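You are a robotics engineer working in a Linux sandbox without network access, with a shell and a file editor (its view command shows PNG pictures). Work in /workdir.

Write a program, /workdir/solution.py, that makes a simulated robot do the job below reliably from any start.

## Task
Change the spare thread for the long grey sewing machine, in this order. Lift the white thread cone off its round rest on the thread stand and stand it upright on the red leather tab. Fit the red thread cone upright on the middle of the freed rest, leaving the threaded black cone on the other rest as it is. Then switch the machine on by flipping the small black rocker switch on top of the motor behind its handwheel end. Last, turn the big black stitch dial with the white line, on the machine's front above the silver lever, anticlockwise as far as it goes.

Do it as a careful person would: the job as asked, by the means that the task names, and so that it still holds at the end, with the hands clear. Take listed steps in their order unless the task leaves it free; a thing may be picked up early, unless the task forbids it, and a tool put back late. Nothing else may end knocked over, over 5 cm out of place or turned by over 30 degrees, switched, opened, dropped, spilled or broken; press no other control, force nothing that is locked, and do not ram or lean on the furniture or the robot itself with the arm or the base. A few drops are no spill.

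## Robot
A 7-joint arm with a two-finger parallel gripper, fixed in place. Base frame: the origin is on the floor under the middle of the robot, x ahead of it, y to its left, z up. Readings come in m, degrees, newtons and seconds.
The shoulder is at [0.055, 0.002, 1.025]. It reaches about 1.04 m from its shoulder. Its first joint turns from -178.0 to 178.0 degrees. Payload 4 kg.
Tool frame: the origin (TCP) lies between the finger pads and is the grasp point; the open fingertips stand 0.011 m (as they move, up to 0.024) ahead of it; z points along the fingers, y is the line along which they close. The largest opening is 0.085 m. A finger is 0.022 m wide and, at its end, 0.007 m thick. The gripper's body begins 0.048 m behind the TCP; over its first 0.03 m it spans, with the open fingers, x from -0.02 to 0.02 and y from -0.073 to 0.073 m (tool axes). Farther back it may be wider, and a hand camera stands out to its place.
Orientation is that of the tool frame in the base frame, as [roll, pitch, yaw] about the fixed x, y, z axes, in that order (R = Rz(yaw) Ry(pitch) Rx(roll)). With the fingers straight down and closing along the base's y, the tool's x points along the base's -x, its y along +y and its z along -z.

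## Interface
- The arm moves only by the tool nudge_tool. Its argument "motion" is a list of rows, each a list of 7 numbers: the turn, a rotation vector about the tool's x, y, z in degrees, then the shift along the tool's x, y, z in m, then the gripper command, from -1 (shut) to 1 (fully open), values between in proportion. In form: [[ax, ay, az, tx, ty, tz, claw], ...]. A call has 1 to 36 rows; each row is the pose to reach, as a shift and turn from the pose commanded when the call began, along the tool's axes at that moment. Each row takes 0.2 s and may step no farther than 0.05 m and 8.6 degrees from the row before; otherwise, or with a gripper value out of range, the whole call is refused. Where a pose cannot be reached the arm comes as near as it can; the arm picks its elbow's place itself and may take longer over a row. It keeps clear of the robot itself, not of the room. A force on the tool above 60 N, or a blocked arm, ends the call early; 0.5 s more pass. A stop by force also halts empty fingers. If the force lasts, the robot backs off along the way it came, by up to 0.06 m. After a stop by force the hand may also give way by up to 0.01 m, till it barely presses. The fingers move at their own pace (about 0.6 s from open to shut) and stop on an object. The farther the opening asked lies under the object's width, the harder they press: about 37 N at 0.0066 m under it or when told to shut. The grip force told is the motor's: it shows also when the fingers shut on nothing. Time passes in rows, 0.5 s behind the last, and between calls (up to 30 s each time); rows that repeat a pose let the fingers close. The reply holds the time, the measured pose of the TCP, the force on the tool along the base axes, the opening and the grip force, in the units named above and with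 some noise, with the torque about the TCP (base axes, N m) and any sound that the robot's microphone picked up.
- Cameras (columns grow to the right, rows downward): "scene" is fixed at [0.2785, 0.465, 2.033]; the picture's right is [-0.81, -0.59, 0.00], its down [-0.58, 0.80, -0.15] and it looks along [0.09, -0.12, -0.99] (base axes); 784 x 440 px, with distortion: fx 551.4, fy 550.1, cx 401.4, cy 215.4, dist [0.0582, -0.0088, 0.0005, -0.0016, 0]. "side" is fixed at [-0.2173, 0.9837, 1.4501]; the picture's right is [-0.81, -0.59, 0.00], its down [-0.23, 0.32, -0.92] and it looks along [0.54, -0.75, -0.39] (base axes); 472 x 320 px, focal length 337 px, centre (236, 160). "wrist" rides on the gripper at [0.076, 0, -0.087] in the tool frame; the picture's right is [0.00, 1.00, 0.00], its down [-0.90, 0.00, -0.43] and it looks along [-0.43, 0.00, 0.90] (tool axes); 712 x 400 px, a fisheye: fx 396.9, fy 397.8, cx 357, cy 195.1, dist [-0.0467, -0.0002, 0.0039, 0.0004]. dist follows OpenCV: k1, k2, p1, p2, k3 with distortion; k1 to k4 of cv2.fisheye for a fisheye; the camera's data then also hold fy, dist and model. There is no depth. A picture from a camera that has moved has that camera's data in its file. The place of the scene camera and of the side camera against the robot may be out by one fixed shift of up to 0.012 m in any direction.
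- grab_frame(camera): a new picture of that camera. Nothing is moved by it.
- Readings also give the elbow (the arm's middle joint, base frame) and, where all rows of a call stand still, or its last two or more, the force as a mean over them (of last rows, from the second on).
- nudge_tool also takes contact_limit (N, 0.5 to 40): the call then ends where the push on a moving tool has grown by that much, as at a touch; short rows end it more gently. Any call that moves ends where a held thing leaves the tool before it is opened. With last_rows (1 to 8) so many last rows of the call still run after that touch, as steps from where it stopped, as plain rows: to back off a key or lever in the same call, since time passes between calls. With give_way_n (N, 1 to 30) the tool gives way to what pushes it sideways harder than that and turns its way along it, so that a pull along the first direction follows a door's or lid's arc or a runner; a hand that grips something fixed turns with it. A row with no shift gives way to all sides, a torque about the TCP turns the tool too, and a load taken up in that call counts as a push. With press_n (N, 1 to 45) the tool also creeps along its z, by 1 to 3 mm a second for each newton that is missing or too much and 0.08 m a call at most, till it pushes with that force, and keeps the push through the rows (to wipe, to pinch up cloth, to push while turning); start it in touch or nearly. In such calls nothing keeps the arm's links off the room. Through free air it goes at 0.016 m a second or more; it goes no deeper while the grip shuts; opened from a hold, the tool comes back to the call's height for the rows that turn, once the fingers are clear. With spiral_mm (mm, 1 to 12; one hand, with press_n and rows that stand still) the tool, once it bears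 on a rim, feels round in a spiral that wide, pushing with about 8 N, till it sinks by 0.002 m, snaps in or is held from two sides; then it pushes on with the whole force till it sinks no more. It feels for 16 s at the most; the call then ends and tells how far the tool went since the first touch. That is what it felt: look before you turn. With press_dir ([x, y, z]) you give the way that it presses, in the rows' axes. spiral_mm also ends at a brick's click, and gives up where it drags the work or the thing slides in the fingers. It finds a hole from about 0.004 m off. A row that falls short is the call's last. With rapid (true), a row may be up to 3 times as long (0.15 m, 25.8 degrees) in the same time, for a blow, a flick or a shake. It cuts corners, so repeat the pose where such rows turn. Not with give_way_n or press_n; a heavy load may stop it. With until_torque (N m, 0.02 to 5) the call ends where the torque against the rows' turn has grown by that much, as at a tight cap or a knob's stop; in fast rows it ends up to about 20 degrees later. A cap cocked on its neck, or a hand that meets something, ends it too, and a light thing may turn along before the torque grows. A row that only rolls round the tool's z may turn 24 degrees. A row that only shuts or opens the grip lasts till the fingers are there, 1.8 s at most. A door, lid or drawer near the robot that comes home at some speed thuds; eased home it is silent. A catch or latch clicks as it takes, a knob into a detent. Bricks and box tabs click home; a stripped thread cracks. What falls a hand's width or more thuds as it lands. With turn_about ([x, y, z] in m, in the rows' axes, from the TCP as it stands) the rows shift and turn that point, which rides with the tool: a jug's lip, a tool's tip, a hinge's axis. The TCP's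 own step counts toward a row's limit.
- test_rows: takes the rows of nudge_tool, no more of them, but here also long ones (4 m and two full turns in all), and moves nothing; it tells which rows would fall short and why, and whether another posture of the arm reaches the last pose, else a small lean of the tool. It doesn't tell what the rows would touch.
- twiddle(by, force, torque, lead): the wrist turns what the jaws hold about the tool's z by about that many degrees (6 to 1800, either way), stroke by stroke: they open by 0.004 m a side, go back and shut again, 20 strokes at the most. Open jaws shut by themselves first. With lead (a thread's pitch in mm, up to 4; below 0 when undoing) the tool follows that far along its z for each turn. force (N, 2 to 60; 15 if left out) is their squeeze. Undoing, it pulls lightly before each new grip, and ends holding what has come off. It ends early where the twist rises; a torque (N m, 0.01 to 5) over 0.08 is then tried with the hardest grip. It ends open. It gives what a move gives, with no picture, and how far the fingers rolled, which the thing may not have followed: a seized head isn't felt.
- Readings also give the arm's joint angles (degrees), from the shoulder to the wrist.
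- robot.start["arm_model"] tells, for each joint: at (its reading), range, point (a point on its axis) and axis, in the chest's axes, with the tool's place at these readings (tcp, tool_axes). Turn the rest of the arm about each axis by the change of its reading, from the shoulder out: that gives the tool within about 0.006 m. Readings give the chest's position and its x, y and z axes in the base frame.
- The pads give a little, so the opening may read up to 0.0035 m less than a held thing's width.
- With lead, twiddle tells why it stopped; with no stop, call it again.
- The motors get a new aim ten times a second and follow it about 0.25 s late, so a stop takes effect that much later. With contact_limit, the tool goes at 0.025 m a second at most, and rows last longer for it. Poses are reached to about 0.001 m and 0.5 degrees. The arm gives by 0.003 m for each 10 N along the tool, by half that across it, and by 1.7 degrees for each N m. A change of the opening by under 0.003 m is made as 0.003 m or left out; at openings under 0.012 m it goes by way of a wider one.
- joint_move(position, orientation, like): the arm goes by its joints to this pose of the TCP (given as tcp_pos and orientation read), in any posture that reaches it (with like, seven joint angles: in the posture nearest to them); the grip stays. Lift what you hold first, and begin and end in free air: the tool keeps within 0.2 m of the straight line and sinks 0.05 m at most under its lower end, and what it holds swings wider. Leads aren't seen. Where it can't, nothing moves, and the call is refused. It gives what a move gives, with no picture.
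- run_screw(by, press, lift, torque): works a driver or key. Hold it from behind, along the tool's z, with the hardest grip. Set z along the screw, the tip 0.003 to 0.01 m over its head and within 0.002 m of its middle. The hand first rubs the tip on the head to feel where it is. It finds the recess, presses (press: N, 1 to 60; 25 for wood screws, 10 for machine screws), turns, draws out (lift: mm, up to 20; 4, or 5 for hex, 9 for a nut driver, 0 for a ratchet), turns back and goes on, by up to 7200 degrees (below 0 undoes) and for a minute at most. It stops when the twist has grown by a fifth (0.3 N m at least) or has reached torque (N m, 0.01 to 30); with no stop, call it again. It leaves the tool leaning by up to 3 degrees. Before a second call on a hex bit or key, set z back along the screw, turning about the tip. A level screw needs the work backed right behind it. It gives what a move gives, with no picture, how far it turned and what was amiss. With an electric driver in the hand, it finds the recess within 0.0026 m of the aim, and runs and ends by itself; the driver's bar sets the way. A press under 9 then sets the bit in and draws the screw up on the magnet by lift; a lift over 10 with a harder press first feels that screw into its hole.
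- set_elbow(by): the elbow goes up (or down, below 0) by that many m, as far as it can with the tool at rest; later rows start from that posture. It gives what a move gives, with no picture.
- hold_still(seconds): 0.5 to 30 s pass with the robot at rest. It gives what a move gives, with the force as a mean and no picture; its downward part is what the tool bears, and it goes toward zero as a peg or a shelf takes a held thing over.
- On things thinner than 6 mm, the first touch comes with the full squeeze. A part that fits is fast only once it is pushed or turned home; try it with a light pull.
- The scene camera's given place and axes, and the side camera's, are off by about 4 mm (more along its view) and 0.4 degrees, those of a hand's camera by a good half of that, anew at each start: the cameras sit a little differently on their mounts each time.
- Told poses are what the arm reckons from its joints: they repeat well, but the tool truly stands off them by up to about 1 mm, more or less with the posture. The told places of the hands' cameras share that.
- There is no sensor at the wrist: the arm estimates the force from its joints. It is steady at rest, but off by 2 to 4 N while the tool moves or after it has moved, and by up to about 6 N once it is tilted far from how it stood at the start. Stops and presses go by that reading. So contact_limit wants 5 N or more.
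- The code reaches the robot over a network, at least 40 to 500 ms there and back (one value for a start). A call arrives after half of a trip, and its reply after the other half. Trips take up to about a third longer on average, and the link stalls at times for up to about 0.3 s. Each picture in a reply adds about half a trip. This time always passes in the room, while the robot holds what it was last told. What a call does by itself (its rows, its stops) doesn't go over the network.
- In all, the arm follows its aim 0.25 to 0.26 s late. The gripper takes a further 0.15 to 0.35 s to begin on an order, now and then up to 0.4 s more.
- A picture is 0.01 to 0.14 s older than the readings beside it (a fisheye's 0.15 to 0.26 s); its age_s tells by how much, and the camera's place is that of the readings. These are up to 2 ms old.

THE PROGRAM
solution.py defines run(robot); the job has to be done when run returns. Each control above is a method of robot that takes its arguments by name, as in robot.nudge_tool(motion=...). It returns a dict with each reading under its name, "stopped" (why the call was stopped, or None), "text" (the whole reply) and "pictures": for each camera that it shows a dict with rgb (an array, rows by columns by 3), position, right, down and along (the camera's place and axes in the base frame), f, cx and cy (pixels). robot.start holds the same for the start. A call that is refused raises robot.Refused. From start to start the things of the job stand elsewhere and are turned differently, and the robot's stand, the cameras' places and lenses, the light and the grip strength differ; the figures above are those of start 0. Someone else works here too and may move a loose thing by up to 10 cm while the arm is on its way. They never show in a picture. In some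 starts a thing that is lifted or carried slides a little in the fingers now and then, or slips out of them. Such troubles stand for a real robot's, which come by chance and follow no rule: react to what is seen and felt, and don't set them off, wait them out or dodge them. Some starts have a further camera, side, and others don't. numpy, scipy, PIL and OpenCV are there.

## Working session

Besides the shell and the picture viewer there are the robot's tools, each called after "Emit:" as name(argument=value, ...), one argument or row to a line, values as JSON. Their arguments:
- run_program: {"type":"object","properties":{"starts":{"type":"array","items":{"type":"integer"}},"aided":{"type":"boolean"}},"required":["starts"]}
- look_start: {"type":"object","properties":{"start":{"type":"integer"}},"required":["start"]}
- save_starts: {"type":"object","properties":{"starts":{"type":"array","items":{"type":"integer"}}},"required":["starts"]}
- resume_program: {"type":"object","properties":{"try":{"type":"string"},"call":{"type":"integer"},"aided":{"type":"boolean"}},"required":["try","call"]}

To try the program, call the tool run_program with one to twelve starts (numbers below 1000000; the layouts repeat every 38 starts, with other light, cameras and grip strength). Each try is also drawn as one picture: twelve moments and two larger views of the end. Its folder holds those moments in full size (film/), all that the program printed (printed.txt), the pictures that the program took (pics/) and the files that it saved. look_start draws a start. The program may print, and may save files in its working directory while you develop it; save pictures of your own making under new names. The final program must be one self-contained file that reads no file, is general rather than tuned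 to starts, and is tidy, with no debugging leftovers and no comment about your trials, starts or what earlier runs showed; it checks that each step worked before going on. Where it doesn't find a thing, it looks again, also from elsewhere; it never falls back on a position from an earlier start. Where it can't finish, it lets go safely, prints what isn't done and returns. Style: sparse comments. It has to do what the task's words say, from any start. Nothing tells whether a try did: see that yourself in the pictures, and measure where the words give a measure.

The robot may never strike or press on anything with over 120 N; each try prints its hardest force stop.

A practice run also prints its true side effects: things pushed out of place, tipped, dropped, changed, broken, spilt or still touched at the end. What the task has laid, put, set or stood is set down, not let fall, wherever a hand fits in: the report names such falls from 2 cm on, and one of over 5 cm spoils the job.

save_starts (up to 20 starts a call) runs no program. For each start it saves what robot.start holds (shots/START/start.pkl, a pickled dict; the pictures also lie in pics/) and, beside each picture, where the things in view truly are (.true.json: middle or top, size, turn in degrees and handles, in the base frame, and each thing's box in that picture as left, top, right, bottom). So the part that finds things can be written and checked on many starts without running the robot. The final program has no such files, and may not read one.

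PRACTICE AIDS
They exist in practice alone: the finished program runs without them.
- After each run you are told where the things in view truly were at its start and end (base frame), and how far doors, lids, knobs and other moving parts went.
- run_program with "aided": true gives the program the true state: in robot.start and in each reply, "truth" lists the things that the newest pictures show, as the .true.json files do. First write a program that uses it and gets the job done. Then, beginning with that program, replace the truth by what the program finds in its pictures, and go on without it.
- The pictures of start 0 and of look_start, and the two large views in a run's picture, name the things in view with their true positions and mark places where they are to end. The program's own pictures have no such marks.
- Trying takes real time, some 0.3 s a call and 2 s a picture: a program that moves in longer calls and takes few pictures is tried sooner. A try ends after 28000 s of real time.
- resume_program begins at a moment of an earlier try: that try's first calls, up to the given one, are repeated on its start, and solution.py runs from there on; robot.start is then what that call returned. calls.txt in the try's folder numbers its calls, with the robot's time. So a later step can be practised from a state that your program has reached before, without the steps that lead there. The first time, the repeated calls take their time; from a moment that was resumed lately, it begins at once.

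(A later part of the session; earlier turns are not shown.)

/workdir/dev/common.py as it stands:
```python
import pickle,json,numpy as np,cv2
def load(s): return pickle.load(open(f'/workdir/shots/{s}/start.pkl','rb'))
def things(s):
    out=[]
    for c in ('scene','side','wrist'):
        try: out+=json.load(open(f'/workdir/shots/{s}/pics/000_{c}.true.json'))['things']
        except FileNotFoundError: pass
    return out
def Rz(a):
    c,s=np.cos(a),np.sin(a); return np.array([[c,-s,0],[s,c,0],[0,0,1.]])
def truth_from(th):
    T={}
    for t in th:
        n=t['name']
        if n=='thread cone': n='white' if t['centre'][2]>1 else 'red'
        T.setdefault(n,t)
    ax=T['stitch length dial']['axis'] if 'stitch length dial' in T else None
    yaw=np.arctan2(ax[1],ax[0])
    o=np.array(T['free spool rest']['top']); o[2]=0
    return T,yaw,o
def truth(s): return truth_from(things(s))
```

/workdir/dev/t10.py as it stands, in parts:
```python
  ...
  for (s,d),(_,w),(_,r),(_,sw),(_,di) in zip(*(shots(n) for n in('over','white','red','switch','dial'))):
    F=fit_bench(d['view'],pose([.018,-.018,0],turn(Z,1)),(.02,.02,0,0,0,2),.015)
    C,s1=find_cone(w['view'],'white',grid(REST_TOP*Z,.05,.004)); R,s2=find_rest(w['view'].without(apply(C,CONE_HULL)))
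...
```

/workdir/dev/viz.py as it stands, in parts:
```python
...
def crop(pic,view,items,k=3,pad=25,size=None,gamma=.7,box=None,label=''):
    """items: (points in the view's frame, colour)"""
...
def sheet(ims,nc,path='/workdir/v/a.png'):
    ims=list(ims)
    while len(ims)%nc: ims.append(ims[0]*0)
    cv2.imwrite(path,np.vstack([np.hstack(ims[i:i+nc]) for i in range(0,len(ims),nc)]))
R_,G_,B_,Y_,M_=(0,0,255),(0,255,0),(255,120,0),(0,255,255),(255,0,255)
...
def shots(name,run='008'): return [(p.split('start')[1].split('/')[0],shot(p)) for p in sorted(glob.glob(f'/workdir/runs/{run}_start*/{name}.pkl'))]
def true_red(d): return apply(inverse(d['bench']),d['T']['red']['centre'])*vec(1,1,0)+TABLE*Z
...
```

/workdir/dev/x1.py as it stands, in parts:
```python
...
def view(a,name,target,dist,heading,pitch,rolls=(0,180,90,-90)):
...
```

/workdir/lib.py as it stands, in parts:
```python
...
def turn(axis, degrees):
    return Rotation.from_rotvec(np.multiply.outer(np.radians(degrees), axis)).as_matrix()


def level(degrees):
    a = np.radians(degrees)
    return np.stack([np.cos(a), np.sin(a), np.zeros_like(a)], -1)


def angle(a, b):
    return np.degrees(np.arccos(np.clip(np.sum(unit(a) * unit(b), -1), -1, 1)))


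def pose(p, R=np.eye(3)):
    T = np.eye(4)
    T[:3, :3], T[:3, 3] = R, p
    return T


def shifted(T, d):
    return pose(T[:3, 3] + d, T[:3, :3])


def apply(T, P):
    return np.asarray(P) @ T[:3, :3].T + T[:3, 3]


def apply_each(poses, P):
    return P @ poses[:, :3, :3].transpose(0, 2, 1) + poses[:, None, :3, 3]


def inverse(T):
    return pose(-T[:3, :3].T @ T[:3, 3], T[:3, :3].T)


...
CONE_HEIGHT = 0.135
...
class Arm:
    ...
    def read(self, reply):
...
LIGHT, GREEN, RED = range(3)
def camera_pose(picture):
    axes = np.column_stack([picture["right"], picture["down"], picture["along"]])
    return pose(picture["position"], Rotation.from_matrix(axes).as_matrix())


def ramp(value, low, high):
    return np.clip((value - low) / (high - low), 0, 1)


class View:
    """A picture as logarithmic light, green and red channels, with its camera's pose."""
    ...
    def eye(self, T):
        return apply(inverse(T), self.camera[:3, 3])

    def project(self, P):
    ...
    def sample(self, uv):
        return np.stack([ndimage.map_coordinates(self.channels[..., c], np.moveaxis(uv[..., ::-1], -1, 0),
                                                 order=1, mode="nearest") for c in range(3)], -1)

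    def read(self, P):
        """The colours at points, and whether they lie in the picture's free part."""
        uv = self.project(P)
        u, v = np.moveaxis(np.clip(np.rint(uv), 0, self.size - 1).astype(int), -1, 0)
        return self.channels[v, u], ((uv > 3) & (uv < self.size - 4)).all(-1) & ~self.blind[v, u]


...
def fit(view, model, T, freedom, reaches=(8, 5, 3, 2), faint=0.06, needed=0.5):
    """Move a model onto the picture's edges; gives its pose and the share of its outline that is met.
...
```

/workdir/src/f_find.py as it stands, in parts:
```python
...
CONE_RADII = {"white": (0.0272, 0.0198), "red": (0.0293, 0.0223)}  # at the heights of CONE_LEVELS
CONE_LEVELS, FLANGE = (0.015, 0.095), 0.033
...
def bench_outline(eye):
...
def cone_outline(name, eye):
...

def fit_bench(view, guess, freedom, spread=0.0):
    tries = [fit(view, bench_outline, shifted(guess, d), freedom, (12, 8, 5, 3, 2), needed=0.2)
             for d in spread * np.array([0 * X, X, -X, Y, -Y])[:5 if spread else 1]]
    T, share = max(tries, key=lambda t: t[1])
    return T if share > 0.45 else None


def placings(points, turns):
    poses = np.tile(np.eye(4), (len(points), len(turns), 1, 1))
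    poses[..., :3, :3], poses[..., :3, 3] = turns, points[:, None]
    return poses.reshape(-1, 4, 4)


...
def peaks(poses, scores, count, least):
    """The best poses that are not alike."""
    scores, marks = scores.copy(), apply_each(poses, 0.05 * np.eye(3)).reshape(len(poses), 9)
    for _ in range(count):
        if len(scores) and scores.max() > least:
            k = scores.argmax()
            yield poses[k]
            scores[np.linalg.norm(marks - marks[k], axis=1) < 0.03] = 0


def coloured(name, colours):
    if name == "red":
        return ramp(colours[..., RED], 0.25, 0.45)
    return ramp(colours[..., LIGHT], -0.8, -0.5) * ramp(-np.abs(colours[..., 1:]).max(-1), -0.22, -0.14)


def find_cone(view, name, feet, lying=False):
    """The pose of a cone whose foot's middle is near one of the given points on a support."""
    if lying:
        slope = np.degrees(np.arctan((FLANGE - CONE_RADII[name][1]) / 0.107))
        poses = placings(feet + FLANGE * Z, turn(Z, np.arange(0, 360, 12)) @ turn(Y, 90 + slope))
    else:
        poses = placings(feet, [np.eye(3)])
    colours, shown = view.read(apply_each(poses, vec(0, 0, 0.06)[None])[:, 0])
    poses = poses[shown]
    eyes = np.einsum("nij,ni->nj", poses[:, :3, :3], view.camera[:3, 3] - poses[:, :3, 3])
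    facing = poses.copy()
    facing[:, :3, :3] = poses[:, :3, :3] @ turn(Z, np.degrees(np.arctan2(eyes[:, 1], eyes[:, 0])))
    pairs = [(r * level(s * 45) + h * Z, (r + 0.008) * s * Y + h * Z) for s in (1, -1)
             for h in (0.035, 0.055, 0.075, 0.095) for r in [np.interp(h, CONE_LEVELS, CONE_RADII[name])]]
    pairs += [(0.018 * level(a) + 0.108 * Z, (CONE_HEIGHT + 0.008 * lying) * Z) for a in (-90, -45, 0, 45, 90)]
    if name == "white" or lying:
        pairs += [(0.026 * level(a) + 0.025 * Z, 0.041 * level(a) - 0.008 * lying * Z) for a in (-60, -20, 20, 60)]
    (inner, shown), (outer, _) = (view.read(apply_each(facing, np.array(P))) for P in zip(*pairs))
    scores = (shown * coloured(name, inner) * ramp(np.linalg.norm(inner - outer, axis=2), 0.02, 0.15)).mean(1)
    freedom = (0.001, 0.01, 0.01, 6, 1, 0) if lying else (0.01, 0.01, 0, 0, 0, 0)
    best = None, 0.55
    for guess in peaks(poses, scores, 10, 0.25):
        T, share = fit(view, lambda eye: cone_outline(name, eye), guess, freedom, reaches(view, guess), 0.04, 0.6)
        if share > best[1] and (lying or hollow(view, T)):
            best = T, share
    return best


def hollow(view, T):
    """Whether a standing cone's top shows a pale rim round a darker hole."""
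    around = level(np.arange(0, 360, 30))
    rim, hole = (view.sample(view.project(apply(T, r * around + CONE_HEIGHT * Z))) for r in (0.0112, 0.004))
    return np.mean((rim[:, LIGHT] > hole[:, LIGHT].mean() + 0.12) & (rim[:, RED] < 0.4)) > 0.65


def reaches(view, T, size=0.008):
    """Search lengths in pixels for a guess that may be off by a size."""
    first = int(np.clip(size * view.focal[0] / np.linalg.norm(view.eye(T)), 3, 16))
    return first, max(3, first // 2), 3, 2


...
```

```bash
cd /workdir && python3 - <<'EOF'
s=open('src/f_find.py').read()
old=s[s.index("def fit_bench("):s.index("def placings(")]
new='''def fit_bench(view, guess, freedom):
    """The strip's long edges settle all but the place along them, which is tried step by step."""
    lined = fit(view, bench_outline, guess, freedom, (16, 10, 5, 3), needed=0.2)[0]
    tries = [fit(view, bench_outline, shifted(lined, d * lined[:3, 0]), freedom, (6, 3, 2), needed=0.2)
             for d in np.linspace(-0.03, 0.03, 11)]
    T, share = max(tries, key=lambda t: t[1])
    return T if share > 0.45 else None


'''
s=s.replace(old,new)
old=s[s.index("    around = level(np.arange(0, 360, 30))"):s.index("def reaches(")]
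new='''    spokes = np.arange(0.002, 0.0145, 0.001)[:, None, None] * level(np.arange(0, 360, 30)) + CONE_HEIGHT * Z
    colours = view.sample(view.project(apply(T, spokes)))
    hole, rim = np.percentile(colours[:7, :, LIGHT], 25), colours[7:]
    return ((rim[..., LIGHT] > hole + 0.15) & (rim[..., RED] < 0.4)).any(0).mean() > 0.8 and colours[:5, :, RED].max() < 0.4


'''
s=s.replace(old,new).replace("if share > best[1] and (lying or hollow(view, T)):","if share > best[1] and (lying or share > 0.8 or hollow(view, T)):")
open('src/f_find.py','w').write(s)
EOF
sed -i 's/(.02,.02,0,0,0,2),.015)/(.02,.02,0,0,0,2))/' dev/t10.py
cat src/[a-g]*.py > lib.py; python3 dev/t10.py w s | sed 's/,,*/,/g; s/\[,/[/g; s/ tab \[[^]]*\] 1.00/ T/g; s/ red//g; s/ sw .*//' | awk 'NR<=8{print;next}{printf "%s | ",$0}'
python3 - <<'EOF'
import sys; sys.path.insert(0,'dev')
from viz import *
ims=[]
for s in (10,28,31,39,6,38):
    o=common.load(s); T,yaw,org=common.truth(s); B=pose(org,turn(Z,np.degrees(yaw))); d=dict(T=T,bench=B)
    p=o['pictures']['scene']; cam=camera_pose(p); v=View(p,cam); F=fit_bench(v,B,(.015,.015,.008,.4,.4,2)); v.camera=inverse(F)@cam
    T=pose(true_red(d)); F,sh=fit(v,lambda e:cone_outline('red',e),T,(.01,.01,0,0,0,0),reaches(v,T),.04,.6)
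    ims.append(crop(p,v,[(apply(F,cone_outline('red',v.eye(F)).points),G_)],pad=8,size=(250,250),label=f'{s} {sh:.2f} {hollow(v,F)}',gamma=1))
sheet(ims,6)
EOF
```

```text
0 [0,0,0] 0.1 [0,0,0] 0.91 T | W [-1,0,0] 0.86 rest [0,0,0] 0.95 R None 0.55
17 [0,0,0] 0.1 [0,1,0] 0.66 tab None 0.60 | W [1,1,0] 0.87 rest [1,1,0] 0.84 R [2,-1,0] 0.84Traceback (most recent call last):
  File "/workdir/dev/t10.py", line 16, in <module>
    print(s,e(apply(F,[-.2,-.2,0]),[-.2,-.2,0]),np.degrees(F[1,0]).round(1),things(d['view'],true_red(d),true_tab(d)),f"| W {e(C,REST_TOP*Z)} {s1:.2f} rest {e(R,REST_TOP*Z)} {s2:.2f} R {e(C2,true_red(r))} {s3:.2f} sw {e(K,ROCKER)} {s4:.2f} di {e(D,DIAL)} {s5:.2f} {read_dial(di['view'],D):.1f}")
              ~~~~~^^^^^^^^^^^^^^^
  File "/workdir/lib.py", line 60, in apply
    return np.asarray(P) @ T[:3, :3].T + T[:3, 3]
                           ~^^^^^^^^
TypeError: 'NoneType' object is not subscriptable
```

View /workdir/v/a.png

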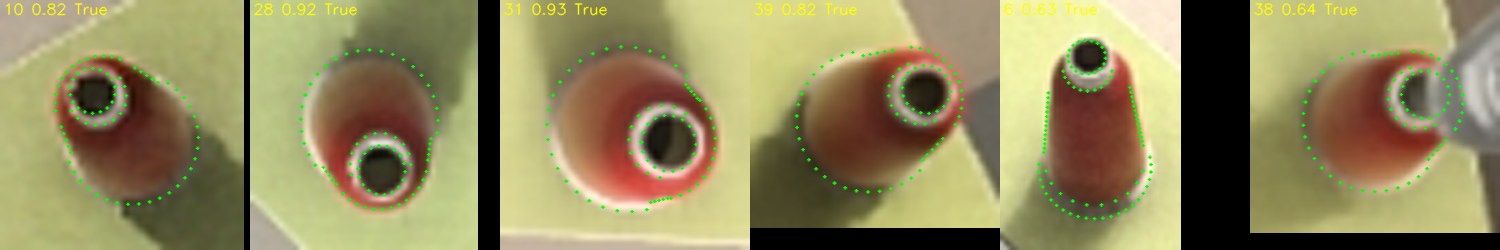

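```bash
cd /workdir && python3 - <<'EOF'
s=open('src/f_find.py').read()
old=s[s.index("def fit_bench("):s.index("def placings(")]
new='''def fit_bench(view, T, freedom):
    """Tries places across the strip first, as its long edges settle all but the place along it."""
    for axis in (1, 0):
        T, share = max((fit(view, bench_outline, shifted(T, d * T[:3, axis]), freedom, (8, 5, 3, 2), needed=0.2)
                        for d in np.linspace(-0.035, 0.035, 11)), key=lambda t: t[1])
    return T if share > 0.45 else None


'''
s=s.replace(old,new)
s=s.replace('''    if name == "white" or lying:
        pairs +=''','''    pairs +=''')
s=s.replace("peaks(poses, scores, 10, 0.25)","peaks(poses, scores, 30, 0.2)")
s=s.replace("< 0.03] = 0","< 0.02] = 0")
open('src/f_find.py','w').write(s)
EOF
cat src/[a-g]*.py > lib.py; python3 dev/t10.py w s | sed 's/,,*/,/g; s/\[,/[/g; s/ tab \[[^]]*\] 1.00/ T/g; s/ red//g; s/ sw .*//' | awk 'NR<=8{print;next}{printf "%s | ",$0}'
```

```text
0 [0,0,0] 0.1 [0,0,0] 0.91 T | W [-1,0,0] 0.86 rest [0,0,0] 0.95 R [1,-1,0] 0.87
17 [0,0,0] 0.1 [0,1,0] 0.65 tab [0,2,0] 0.96 | W [1,1,0] 0.87 rest [1,1,0] 0.84 R [2,-1,0] 0.82
2 [8,1,0] 0.1 [3,0,0] 0.93 tab None 0.60 | W [0,0,0] 0.91 rest [1,0,0] 0.95 R [0,0,0] 0.93
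21 [1,0,0] -0.3 None 0.55 T | W [0,-1,0] 0.69 rest [1,-1,0] 0.96 R [0,0,0] 0.77
24 [1,-2,0] -0.0 [0,-1,0] 0.85 T | W [-1,0,0] 0.91 rest [0,-1,0] 0.91 R [0,0,0] 0.87
26 [0,-1,0] 0.1 [-1,-1,0] 0.80 T | W [-1,-1,0] 0.81 rest [-1,0,0] 0.91 R [0,-1,0] 0.97
35 [0,1,0] -0.2 None 0.55 T | W [-1,0,0] 0.94 rest [0,0,0] 0.89 R [0,0,0] 0.90
7 [-1,1,0] 0.3 [-1,1,0] 0.96 T | W [-1,1,0] 0.86 rest [0,1,0] 0.93 R [0,0,0] 0.85
0 [-1,1,0] 0.74 T | 1 [-1,-1,0] 0.95 tab None 0.60 | 2 [0,2,0] 0.83 T | 3 [0,0,0] 0.80 T | 4 [1,-1,0] 0.89 T | 5 [-1,2,0] 0.65 T | 6 [1,1,0] 0.68 T | 7 [0,0,0] 0.69 T | 8 [0,0,0] 0.68 T | 9 [0,-3,0] 0.68 T | 10 [0,-2,0] 0.82 T | 11 None 0.55 T | 12 [0,-1,0] 0.87 T | 13 [0,-1,0] 0.83 T | 14 [0,-2,0] 0.84 T | 15 [-2,0,0] 0.85 T | 16 [0,-1,0] 0.68 T | 17 [-2,-1,0] 0.68 T | 18 None 0.55 T | 19 [0,1,0] 0.67 T | 20 [0,0,0] 0.84 T | 21 [1,-1,0] 0.80 T | 22 [0,0,0] 0.76 T | 23 [1,-2,0] 0.92 T | 24 None 0.55 T | 25 [-1,0,0] 0.78 T | 26 [0,-2,0] 0.86 T | 27 [0,-1,0] 0.93 T | 28 [-1,-1,0] 0.91 tab [-1,0,0] 0.95 | 29 [-1,-2,0] 0.88 T | 30 [0,-2,0] 0.82 tab [1,1,0] 0.75 | 31 None 0.55 T | 32 [0,0,0] 0.71 T | 33 [1,-1,0] 0.72 tab [-1,0,0] 0.82 | 34 [-1,-1,0] 0.80 T | 35 [-1,-3,0] 0.79 T | 36 [0,-1,0] 0.79 T | 37 [-3,1,0] 0.74 T | 38 [1,-1,0] 0.63 T | 39 None 0.55 T | 0.48670506477355957 | 
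```

```bash
cd /workdir && python3 - <<'EOF'
s=open('src/f_find.py').read()
old=s[s.index("    pairs = [(r * level(s * 45)"):s.index("    freedom = (0.001, 0.01")]
new='''    # Pairs of a point on the thread and one beside it: sides, foot, then the shoulder from front to back.
    pairs = [(r * level(s * 45) + h * Z, (r + 0.008) * s * Y + h * Z) for s in (1, -1)
             for h in (0.035, 0.055, 0.075, 0.095) for r in [np.interp(h, CONE_LEVELS, CONE_RADII[name])]]
    pairs += [(0.026 * level(a) + 0.025 * Z, 0.041 * level(a) - 0.008 * lying * Z) for a in (-60, -20, 20, 60)]
    pairs += [(0.019 * level(a) + 0.108 * Z, (CONE_HEIGHT + 0.008 * lying) * Z) for a in (0, 40, -40, 80, -80, 120, -120)]
    (inner, shown), (outer, _) = (view.read(apply_each(facing, np.array(P))) for P in zip(*pairs))
    met = shown * coloured(name, inner) * ramp(np.linalg.norm(inner - outer, axis=2), 0.02, 0.15)
    scores = np.where(angle(eyes - CONE_HEIGHT * Z, Z) < 15, met[:, -7:].mean(1), met[:, :-2].mean(1))
'''
s=s.replace(old,new)
open('src/f_find.py','w').write(s)
EOF
cat src/[a-g]*.py > lib.py; python3 dev/t10.py w s | sed 's/,,*/,/g; s/\[,/[/g; s/ tab \[[^]]*\] 1.00/ T/g; s/ red//g; s/ | W .*//' | awk '{printf "%s | ",$0}'
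python3 - <<'EOF'
import sys; sys.path.insert(0,'dev')
from viz import *
d=dict(shots('over'))['2']; v=d['view']; F=fit_bench(v,pose([.018,-.018,0],turn(Z,1)),(.02,.02,0,0,0,2)); P=bench_outline(0).points
print(); print([round(fit(v,bench_outline,pose(x*X),(.02,.02,0,0,0,2),(3,2),needed=.2)[1],2) for x in(0,.008)])
sheet([crop(d['pic'],v,[(P,G_),(apply(F,P),R_)],k=1.7,box=(0,0,712,400))],1)
EOF
```

```text
0 [0,0,0] 0.1 [0,0,0] 0.91 T | 17 [0,0,0] 0.1 None 0.55 tab [0,2,0] 0.96 | 2 [8,1,0] 0.1 [3,0,0] 0.95 tab None 0.60 | 21 [1,0,0] -0.3 None 0.55 T | 24 [1,-2,0] -0.0 [0,-1,0] 0.85 T | 26 [0,-1,0] 0.1 [-1,-1,0] 0.83 T | 35 [0,1,0] -0.2 [-1,1,0] 0.97 T | 7 [-1,1,0] 0.3 [-1,1,0] 0.96 T | 0 None 0.55 T | 1 [-1,-1,0] 0.97 tab None 0.60 | 2 [0,0,0] 0.86 T | 3 [0,0,0] 0.79 T | 4 [1,-1,0] 0.88 T | 5 [-1,2,0] 0.65 T | 6 [1,1,0] 0.68 T | 7 [-1,-2,0] 0.85 T | 8 [0,0,0] 0.68 T | 9 [0,0,0] 0.70 T | 10 [0,-2,0] 0.82 T | 11 None 0.55 T | 12 [0,-1,0] 0.84 T | 13 [0,-1,0] 0.83 T | 14 [0,-2,0] 0.84 T | 15 [-2,-2,0] 0.88 T | 16 [0,-1,0] 0.68 T | 17 [-2,1,0] 0.66 T | 18 [-1,0,0] 0.87 T | 19 [1,0,0] 0.73 T | 20 [0,0,0] 0.84 T | 21 [0,-1,0] 0.80 T | 22 [-1,1,0] 0.72 T | 23 [1,-1,0] 0.92 T | 24 [0,-3,0] 0.75 T | 25 [-1,0,0] 0.78 T | 26 [0,-1,0] 0.86 T | 27 [0,-1,0] 0.93 T | 28 [-1,-1,0] 0.93 tab [-1,0,0] 0.95 | 29 [-1,-3,0] 0.91 T | 30 [0,-1,0] 0.82 tab [1,1,0] 0.75 | 31 [-1,0,0] 0.93 T | 32 [0,1,0] 0.72 T | 33 [1,-1,0] 0.72 tab [-1,0,0] 0.82 | 34 [-1,-1,0] 0.80 T | 35 [-1,-1,0] 0.79 T | 36 [0,-1,0] 0.79 T | 37 [-3,1,0] 0.67 T | 38 [1,-1,0] 0.64 T | 39 [-1,-4,0] 0.76 T | 0.43997621536254883 | 
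[0.38, 0.58]
```

View /workdir/v/a.png

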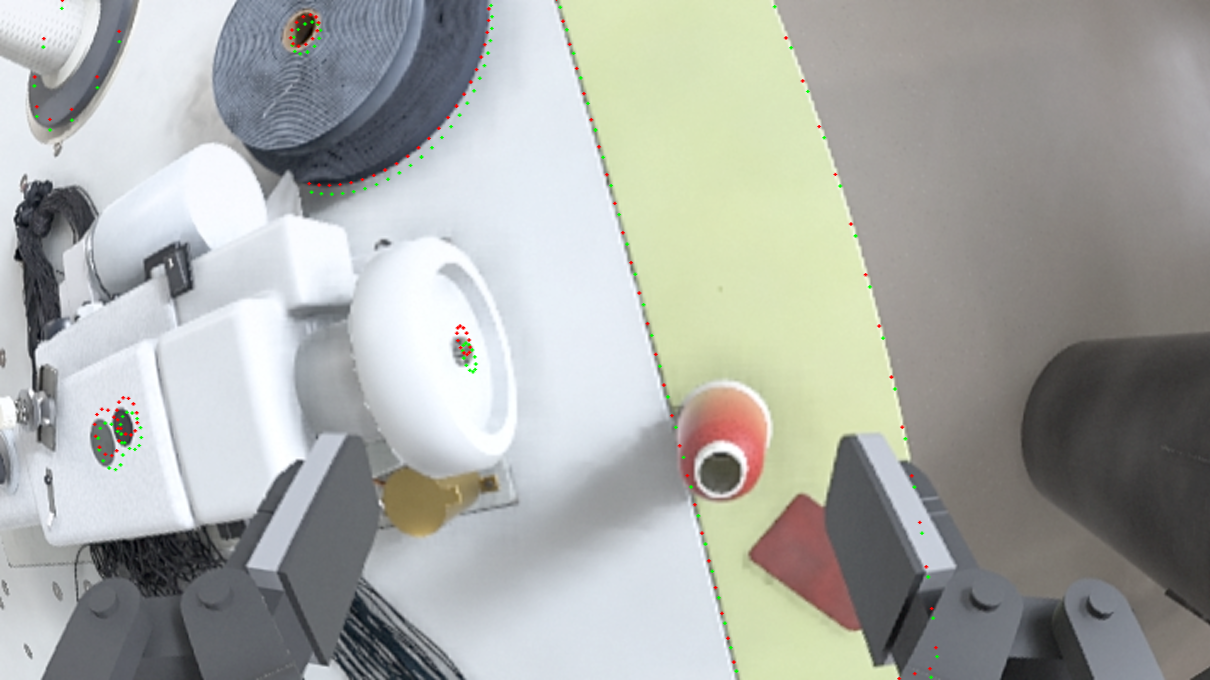

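```bash
cd /workdir && wc -l src/*.py && cat src/a_geom.py src/b_kin.py src/c_room.py
```

```text
   83 src/a_geom.py
   79 src/b_kin.py
  196 src/c_room.py
  144 src/d_arm.py
  154 src/e_view.py
  230 src/f_find.py
   50 src/g_eyes.py
  936 total
"""Swap the spare thread cone, switch the sewing machine on and turn its stitch dial to the stop.

Places are given in the bench frame: the origin is on the floor under the spare cone's rest,
x runs from the machine's front to its back, y from the handwheel to the needle, z up.
"""
from copy import copy
from dataclasses import dataclass

import cv2
import numpy as np
from scipy import ndimage
from scipy.sparse import csr_matrix
from scipy.sparse.csgraph import dijkstra
from scipy.spatial.distance import cdist
from scipy.spatial.transform import Rotation

X, Y, Z = np.eye(3)


class Failed(Exception):
    """A step could not be done."""


class Dropped(Exception):
    """The held cone has left the fingers."""


def vec(*v):
    return np.array(v, float)


def unit(v):
    return v / np.linalg.norm(v, axis=-1, keepdims=True)


def turn(axis, degrees):
    return Rotation.from_rotvec(np.multiply.outer(np.radians(degrees), axis)).as_matrix()


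def level(degrees):
    a = np.radians(degrees)
    return np.stack([np.cos(a), np.sin(a), np.zeros_like(a)], -1)


def angle(a, b):
    return np.degrees(np.arccos(np.clip(np.sum(unit(a) * unit(b), -1), -1, 1)))


def pose(p, R=np.eye(3)):
    T = np.eye(4)
    T[:3, :3], T[:3, 3] = R, p
    return T


def shifted(T, d):
    return pose(T[:3, 3] + d, T[:3, :3])


def apply(T, P):
    return np.asarray(P) @ T[:3, :3].T + T[:3, 3]


def apply_each(poses, P):
    return P @ poses[:, :3, :3].transpose(0, 2, 1) + poses[:, None, :3, 3]


def inverse(T):
    return pose(-T[:3, :3].T @ T[:3, 3], T[:3, :3].T)


def aim(heading, pitch, roll=0):
    """Tool axes pointing along a heading and pitched down; the hand camera is on top at roll 0."""
    return turn(Z, heading) @ turn(Y, 90 + pitch) @ turn(Z, 180 + roll)


def between(A, B, step, degrees):
    """Evenly spaced poses from A (left out) to B."""
    d = B[:3, 3] - A[:3, 3]
    w = Rotation.from_matrix(A[:3, :3].T @ B[:3, :3]).as_rotvec()
    n = int(max(1, np.ceil(np.linalg.norm(d) / step), np.ceil(np.degrees(np.linalg.norm(w)) / degrees)))
    return [pose(A[:3, 3] + d * k / n, A[:3, :3] @ Rotation.from_rotvec(w * k / n).as_matrix())
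            for k in range(1, n + 1)]


class Kinematics:
    """Batched kinematics of the arm, in radians."""

    def __init__(self, model, chest):
        self.limits = np.radians(model["range"])
        T, points, axes = pose(np.array(chest)), [], []
        for point, axis, at in zip(model["point"], model["axis"], model["at"]):
            point, axis = np.array(point), unit(np.array(axis))
            points.append(apply(T, point))
            axes.append(T[:3, :3] @ axis)
            back = turn(axis, -at)
            T = T @ pose(point - back @ point, back)
        self.points, self.axes = np.array(points), np.array(axes)
        tool_axes = Rotation.from_matrix(np.array(model["tool_axes"]).T).as_matrix()
        self.tool = T @ pose(model["tcp"], tool_axes)
        self.shoulder = vec(*self.points[0, :2], self.points[1, 2])
        self.upper, self.fore, self.hand = np.diff([*self.points[[1, 3, 5], 2], self.tool[2, 3]])

    def links(self, q):
        """How each link has moved from the upright posture; the last entry is the tool's pose."""
        out = np.zeros((len(q), 8, 4, 4))
        out[..., 3, 3] = 1
        for i, (point, axis) in enumerate(zip(self.points, self.axes)):
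            K = np.cross(np.eye(3), axis)
            R = np.eye(3) + np.sin(q[:, i, None, None]) * K + (1 - np.cos(q[:, i, None, None])) * (K @ K)
            out[:, i, :3, :3], out[:, i, :3, 3] = R, point - R @ point
            if i:
                out[:, i] = out[:, i - 1] @ out[:, i]
        out[:, 7] = out[:, 6] @ self.tool
        return out

    def follow(self, q, goals, rounds=3):
        """The nearest postures that reach the goals, and whether they do."""
        for k in range(rounds + 1):
            L = self.links(q)
            tool = L[:, 7]
            twist = 0.5 * np.cross(tool[:, :3, :3], goals[:, :3, :3], axis=1).sum(2)
            error = np.hstack([goals[:, :3, 3] - tool[:, :3, 3], 0.3 * twist])
            if k == rounds:
                return q, np.linalg.norm(error, axis=1) < 0.001
            axes = np.einsum("nkij,kj->nki", L[:, :7, :3, :3], self.axes)
            points = np.einsum("nkij,kj->nki", L[:, :7, :3, :3], self.points) + L[:, :7, :3, 3]
            J = np.concatenate([np.cross(axes, tool[:, None, :3, 3] - points), 0.3 * axes], 2)
            gain = np.linalg.solve(J.transpose(0, 2, 1) @ J + 1e-4 * np.eye(6), error[..., None])
            q = q + np.clip((J @ gain)[..., 0], -0.3, 0.3)

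    def postures(self, goals, swivels=np.arange(-100, 101, 20)):
        """Postures for each goal, over elbow places and both shoulder and wrist sides."""
        index, swivel, s2, s6 = (a.ravel() for a in np.meshgrid(
            np.arange(len(goals)), np.radians(swivels), [1, -1], [1, -1]))
        G = goals[index]
        wrist = G[:, :3, 3] - self.hand * G[:, :3, 2] - self.shoulder
        d = np.linalg.norm(wrist, axis=1, keepdims=True)
        n = wrist / d
        side = unit(np.cross(Z, n) + 1e-9)
        out = np.cross(n, side) * np.cos(swivel)[:, None] + side * np.sin(swivel)[:, None]
        c = np.clip((self.upper ** 2 + d ** 2 - self.fore ** 2) / (2 * self.upper * d), -1, 1)
        upper = n * c + out * np.sqrt(1 - c ** 2)
        hinge = np.cross(out, n)
        fore = unit(wrist - self.upper * upper)
        A, B = (np.stack([np.cross(hinge, v), hinge, v], 2) for v in (upper, fore))

        def ball(R, s):
            return (np.arctan2(s * R[:, 1, 2], s * R[:, 0, 2]), s * np.arccos(np.clip(R[:, 2, 2], -1, 1)),
                    np.arctan2(s * R[:, 2, 1], -s * R[:, 2, 0]))

        q = np.column_stack([*ball(A, s2), np.radians(angle(upper, fore)),
                             *ball(B.transpose(0, 2, 1) @ G[:, :3, :3] @ self.tool[:3, :3].T, s6)])
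        q *= np.sign(self.axes.sum(1))
        keep = self.slack(q) > 0
        q, reached = self.follow(q[keep], G[keep], 4)
        return index[keep][reached], q[reached]

    def slack(self, q):
        """Degrees left to the nearest joint limit or to the stretched elbow."""
        room = np.minimum(q - self.limits[:, 0], self.limits[:, 1] - q).min(1)
        return np.degrees(np.minimum(room, q[:, 3] - 0.2))


TABLE, REST_TOP = 0.82, 1.053
CONE_HEIGHT = 0.135
# Boxes as (low corner, high corner), drums as (axis, middle, radius, half length), rods as (end, end, radius).
TABLE_BOX = ((-0.573, -0.421, 0.0), (0.5, 1.6, TABLE))
REST_DRUM = (2, (0.0, 0.0, 1.042), 0.07, 0.011)
BENCH_BOXES = [
    ((-0.305, -0.135, TABLE), (-0.168, 0.1, 1.012)),
    ((-0.305, -0.13, TABLE), (-0.205, 0.1, 1.04)),
    ((-0.305, -0.15, TABLE), (-0.175, -0.13, 0.905)),
    ((-0.17, -0.07, 0.92), (-0.1, 0.1, 1.005)),
    ((-0.295, 0.09, TABLE), (-0.17, 0.9, 1.062)),
    ((-0.355, -0.022, TABLE), (-0.305, 0.038, 0.876)),
    ((-0.5, -0.04, TABLE), (0.05, 0.45, 0.84)),
]
BENCH_DRUMS = [
    (1, (-0.252, -0.191, 0.984), 0.052, 0.015),
    (1, (-0.252, -0.155, 0.984), 0.036, 0.025),
    (2, (-0.332, -0.104, 0.855), 0.027, 0.035),
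    (2, (-0.218, 0.068, 1.06), 0.03, 0.028),
    (2, (0.066, -0.176, 1.042), 0.07, 0.011),
    (2, (0.066, -0.176, 1.12), 0.033, 0.07),
    (2, (0.032, -0.088, 0.84), 0.128, 0.027),
    (2, (0.156, -0.24, 1.09), 0.02, 0.28),
]
BENCH_RODS = [
    ((0.156, -0.24, 1.34), (0.085, 0.032, 1.34), 0.012),
    ((0.066, -0.176, 1.17), (0.085, 0.032, 1.335), 0.004),
    ((0.085, 0.032, 1.335), (-0.22, 0.75, 1.05), 0.004),
    ((0.156, -0.24, 1.025), (0.0, 0.0, 1.025), 0.01),
    ((-0.305, -0.019, 0.885), (-0.34, 0.005, 0.872), 0.005),
]
STAND_BOXES = [((-0.11, -0.14, 0.0), (0.16, 0.22, 0.745))]
STAND_DRUMS = [(2, (-0.05, 0.17, 1.1), 0.03, 0.4), (2, (-0.045, 0.17, 1.55), 0.105, 0.068)]
# Spheres along the upright arm: link, sideways offset, height over the shoulder, radius.
ARM_BALLS = np.array([
    (0, 0, -0.23, 0.05), (0, 0, -0.16, 0.05), (0, 0, -0.09, 0.05), (0, 0, 0, 0.075),
    (1, -0.025, 0.08, 0.05), (1, -0.012, 0.14, 0.05), (1, -0.012, 0.2, 0.05),
    (2, -0.012, 0.26, 0.05), (2, -0.02, 0.31, 0.05), (2, -0.03, 0.36, 0.05), (2, -0.035, 0.42, 0.052),
    (3, 0.025, 0.42, 0.052), (3, 0.02, 0.48, 0.048), (3, 0.005, 0.54, 0.046), (3, 0, 0.6, 0.044),
    (4, -0.005, 0.66, 0.044), (4, -0.028, 0.735, 0.044),
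    (5, 0.028, 0.735, 0.044), (5, 0.012, 0.79, 0.042), (5, 0, 0.835, 0.042)])
CONE_BALLS = np.array([(0, 0, 0.035, 0.031), (0, 0, 0.065, 0.029), (0, 0, 0.095, 0.026), (0, 0, 0.12, 0.019)]
                      + [(*(0.025 * level(a))[:2], 0.008, 0.008) for a in range(0, 360, 30)])
JOINT_WEIGHT = vec(1.5, 1.5, 1, 1, 0.7, 0.7, 0.5)
MARGIN = 0.025


def apart(a, b):
    return cdist(a * JOINT_WEIGHT, b * JOINT_WEIGHT)


def fingertip(gap):
    """How far the fingertips stand ahead of the TCP at an opening."""
    return 0.024 - 0.013 * (gap / 0.085) ** 2.5


def hand_balls(gap):
    tip, y = fingertip(gap), gap / 2
    balls = [(0, 0, -0.075, 0.028), (0, 0, -0.115, 0.042), (0, 0, -0.165, 0.042), (-0.04, 0, -0.1, 0.024),
             (0.082, 0, -0.1, 0.026), (0.052, 0, -0.112, 0.018), (0.055, 0, -0.148, 0.024)]
    for s in (1, -1):
        balls += [(0.055, 0.03 * s, -0.148, 0.024), (0, s * (0.022 + 0.35 * gap), -0.068, 0.024),
                  (0, s * (y + 0.013), tip - 0.052, 0.02), (0, s * (y + 0.006), tip - 0.028, 0.013)]
        balls += [(x, s * (y + 0.0035), tip - 0.006, 0.006) for x in (-0.006, 0.006)]
    return np.array(balls)


def distance(P, boxes=(), drums=(), rods=()):
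    """Signed distance from points to the nearest of the shapes."""
    x, y, z = np.moveaxis(P, -1, 0)
    best = np.full(x.shape, np.inf)

    def outside(*d):
        return np.sqrt(sum(np.maximum(v, 0) ** 2 for v in d)) + np.minimum(np.maximum.reduce(d), 0)

    for low, high in boxes:
        best = np.minimum(best, outside(*(np.maximum(a - v, v - b) for v, a, b in zip((x, y, z), low, high))))
    for axis, middle, r, half in drums:
        d = [x - middle[0], y - middle[1], z - middle[2]]
        along = d.pop(axis)
        best = np.minimum(best, outside(np.hypot(*d) - r, np.abs(along) - half))
    for a, b, r in rods:
        d, along = P - a, np.subtract(b, a)
        t = np.clip(d @ along / (along @ along), 0, 1)
        best = np.minimum(best, np.linalg.norm(d - t[..., None] * along, axis=-1) - r)
    return best


class Room:
    """Clearance of the arm from the bench, the loose cones and the robot itself."""

    def __init__(self, kin):
        self.kin, self.bench, self.doubt, self.cones = kin, None, 0.0, {}
        self.link = ARM_BALLS[:, 0].astype(int)
        self.centres = kin.shoulder + ARM_BALLS[:, 1:2] * Y + ARM_BALLS[:, 2:3] * Z
        self.rng = np.random.default_rng(0)

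    def free(self, P, skip=None, supports=True):
        """Distance of bench-frame points from the bench and the cones."""
        rods = [(apply(T, 0.015 * Z), apply(T, 0.11 * Z), 0.033) for name, T in self.cones.items() if name != skip]
        return distance(P, BENCH_BOXES + [TABLE_BOX] * supports, BENCH_DRUMS + [REST_DRUM] * supports,
                        BENCH_RODS + rods)

    def clearance(self, q, gap, held=None, skip=None):
        """Least gap for each posture. The links get a wider berth than the hand."""
        L = self.kin.links(q)
        hand = hand_balls(gap)
        if held is not None:
            hand = np.vstack([hand, np.column_stack([apply(held, CONE_BALLS[:, :3]), CONE_BALLS[:, 3]])])
        carriers = L[:, self.link]
        arm = np.einsum("nkij,kj->nki", carriers[..., :3, :3], self.centres) + carriers[..., :3, 3]
        P = np.concatenate([arm, apply_each(L[:, 7], hand[:, :3])], 1)
        r = np.concatenate([ARM_BALLS[:, 3] + 0.008, hand[:, 3]])
        gaps = [(distance(P[:, 4:], STAND_BOXES, STAND_DRUMS) - r[4:]).min(1)]
        for near, far in ((slice(0, 7), slice(15, None)), (slice(7, 12), slice(19, None))):
            d = np.linalg.norm(P[:, near, None] - P[:, None, far], axis=-1)
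            gaps.append((d - r[near, None] - r[far]).min((1, 2)))
        if self.bench is not None:
            gaps.append((self.free(apply(inverse(self.bench), P[:, 4:]), skip) - r[4:]).min(1) - self.doubt)
        return np.min(gaps, 0)

    def hides(self, eye, points, skip=None):
        """Whether the bench or a cone stands between an eye and points."""
        rays = eye - points
        along = 0.035 + np.linspace(0, 1, 30)[:, None, None] * (np.linalg.norm(rays, axis=1, keepdims=True) - 0.035)
        return self.free(points + along * unit(rays), skip).min(0) < -0.002

    def lean(self, q, held):
        return np.zeros(len(q)) if held is None else angle((self.kin.links(q)[:, 7] @ held)[:, :3, 2], Z)

    def scatter(self, start, goals, n, spread, held):
        """Random postures about the straight ways to the goals, with a held cone kept upright."""
        t = np.clip(self.rng.uniform(-0.2, 1.2, (n, 1)), 0, 1)
        q = start + t * (goals[self.rng.integers(len(goals), size=n)] - start)
        q += self.rng.normal(size=(n, 7)) * self.rng.uniform(0.03, spread, (n, 1))
        T = self.kin.links(q)[:, 7]
        T[:, 2, 3] += self.rng.uniform(0, 0.15, n)
        if held is not None:
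            axis = (T @ held)[:, :3, 2]
            T[:, :3, :3] = Rotation.from_rotvec(
                unit(np.cross(axis, Z) + 1e-9) * np.radians(angle(axis, Z))[:, None]).as_matrix() @ T[:, :3, :3]
        q = self.kin.follow(q, T, 5)[0]
        return q[(self.kin.slack(q) > 3) & (self.lean(q, held) < 10)]

    def route(self, start, goals, costs, gap, held=None, upright=True):
        """The cost of a short clear joint path to one of the goals, the path, and that goal's number."""
        keep = held if upright else None
        nodes = np.vstack([start, goals])
        need = np.minimum(MARGIN, self.clearance(nodes, gap, held) - 0.002)
        most_lean = max(22, self.lean(nodes, keep).max() + 12)
        checked = {}

        def clear(a, b):
            if (a, b) not in checked:
                n = 3 + int(np.abs(nodes[b] - nodes[a]) @ JOINT_WEIGHT / 0.05)
                q, rise = np.linspace(nodes[a], nodes[b], n), 0.0007 * np.arange(n)
                wanted = np.minimum(MARGIN, np.minimum(need[a] + rise, need[b] + rise[::-1]))
                checked[a, b] = checked[b, a] = bool(
                    self.lean(q, keep).max() < most_lean and (self.clearance(q, gap, held) >= wanted).all())
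            return checked[a, b]

        best = np.inf, None, None
        direct = (apart(goals, [start])[:, 0] + costs).min()
        for count, spread in ((400, 0.35), (700, 0.6), (1200, 1.1)):
            q = self.scatter(start, goals, count, spread, keep)
            nodes = np.vstack([nodes, q[self.clearance(q, gap, held) > MARGIN + 0.008]])
            need = np.concatenate([need, np.full(len(nodes) - len(need), MARGIN)])
            length = apart(nodes, nodes)
            near = np.zeros(length.shape, bool)
            np.put_along_axis(near, np.argsort(length, 1)[:, 1:25], True, 1)
            near[0, 1:len(goals) + 1] = True
            graph = csr_matrix((near | near.T) * (length + 0.15 * length ** 2 + 0.05))
            for _ in range(count // 2):
                far, before = dijkstra(graph, indices=0, return_predecessors=True)
                total = far[1:len(goals) + 1] + costs
                if not np.isfinite(total.min()):
                    break
                goal = int(total.argmin())
                path = [1 + goal]
                while path[0]:
                    path.insert(0, before[path[0]])
                blocked = [(a, b) for a, b in zip(path, path[1:]) if not clear(a, b)]
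                for a, b in blocked:
                    graph[a, b] = graph[b, a] = np.inf
                if not blocked:
                    short = [0]
                    while short[-1] != path[-1]:
                        short.append(next(b for b in path[::-1] if clear(short[-1], b)))
                    cost = length[short[:-1], short[1:]].sum() + costs[goal]
                    if cost < best[0]:
                        best = cost, nodes[short], goal
                    break
            if best[0] < direct + 1.2:
                break
        return best
```

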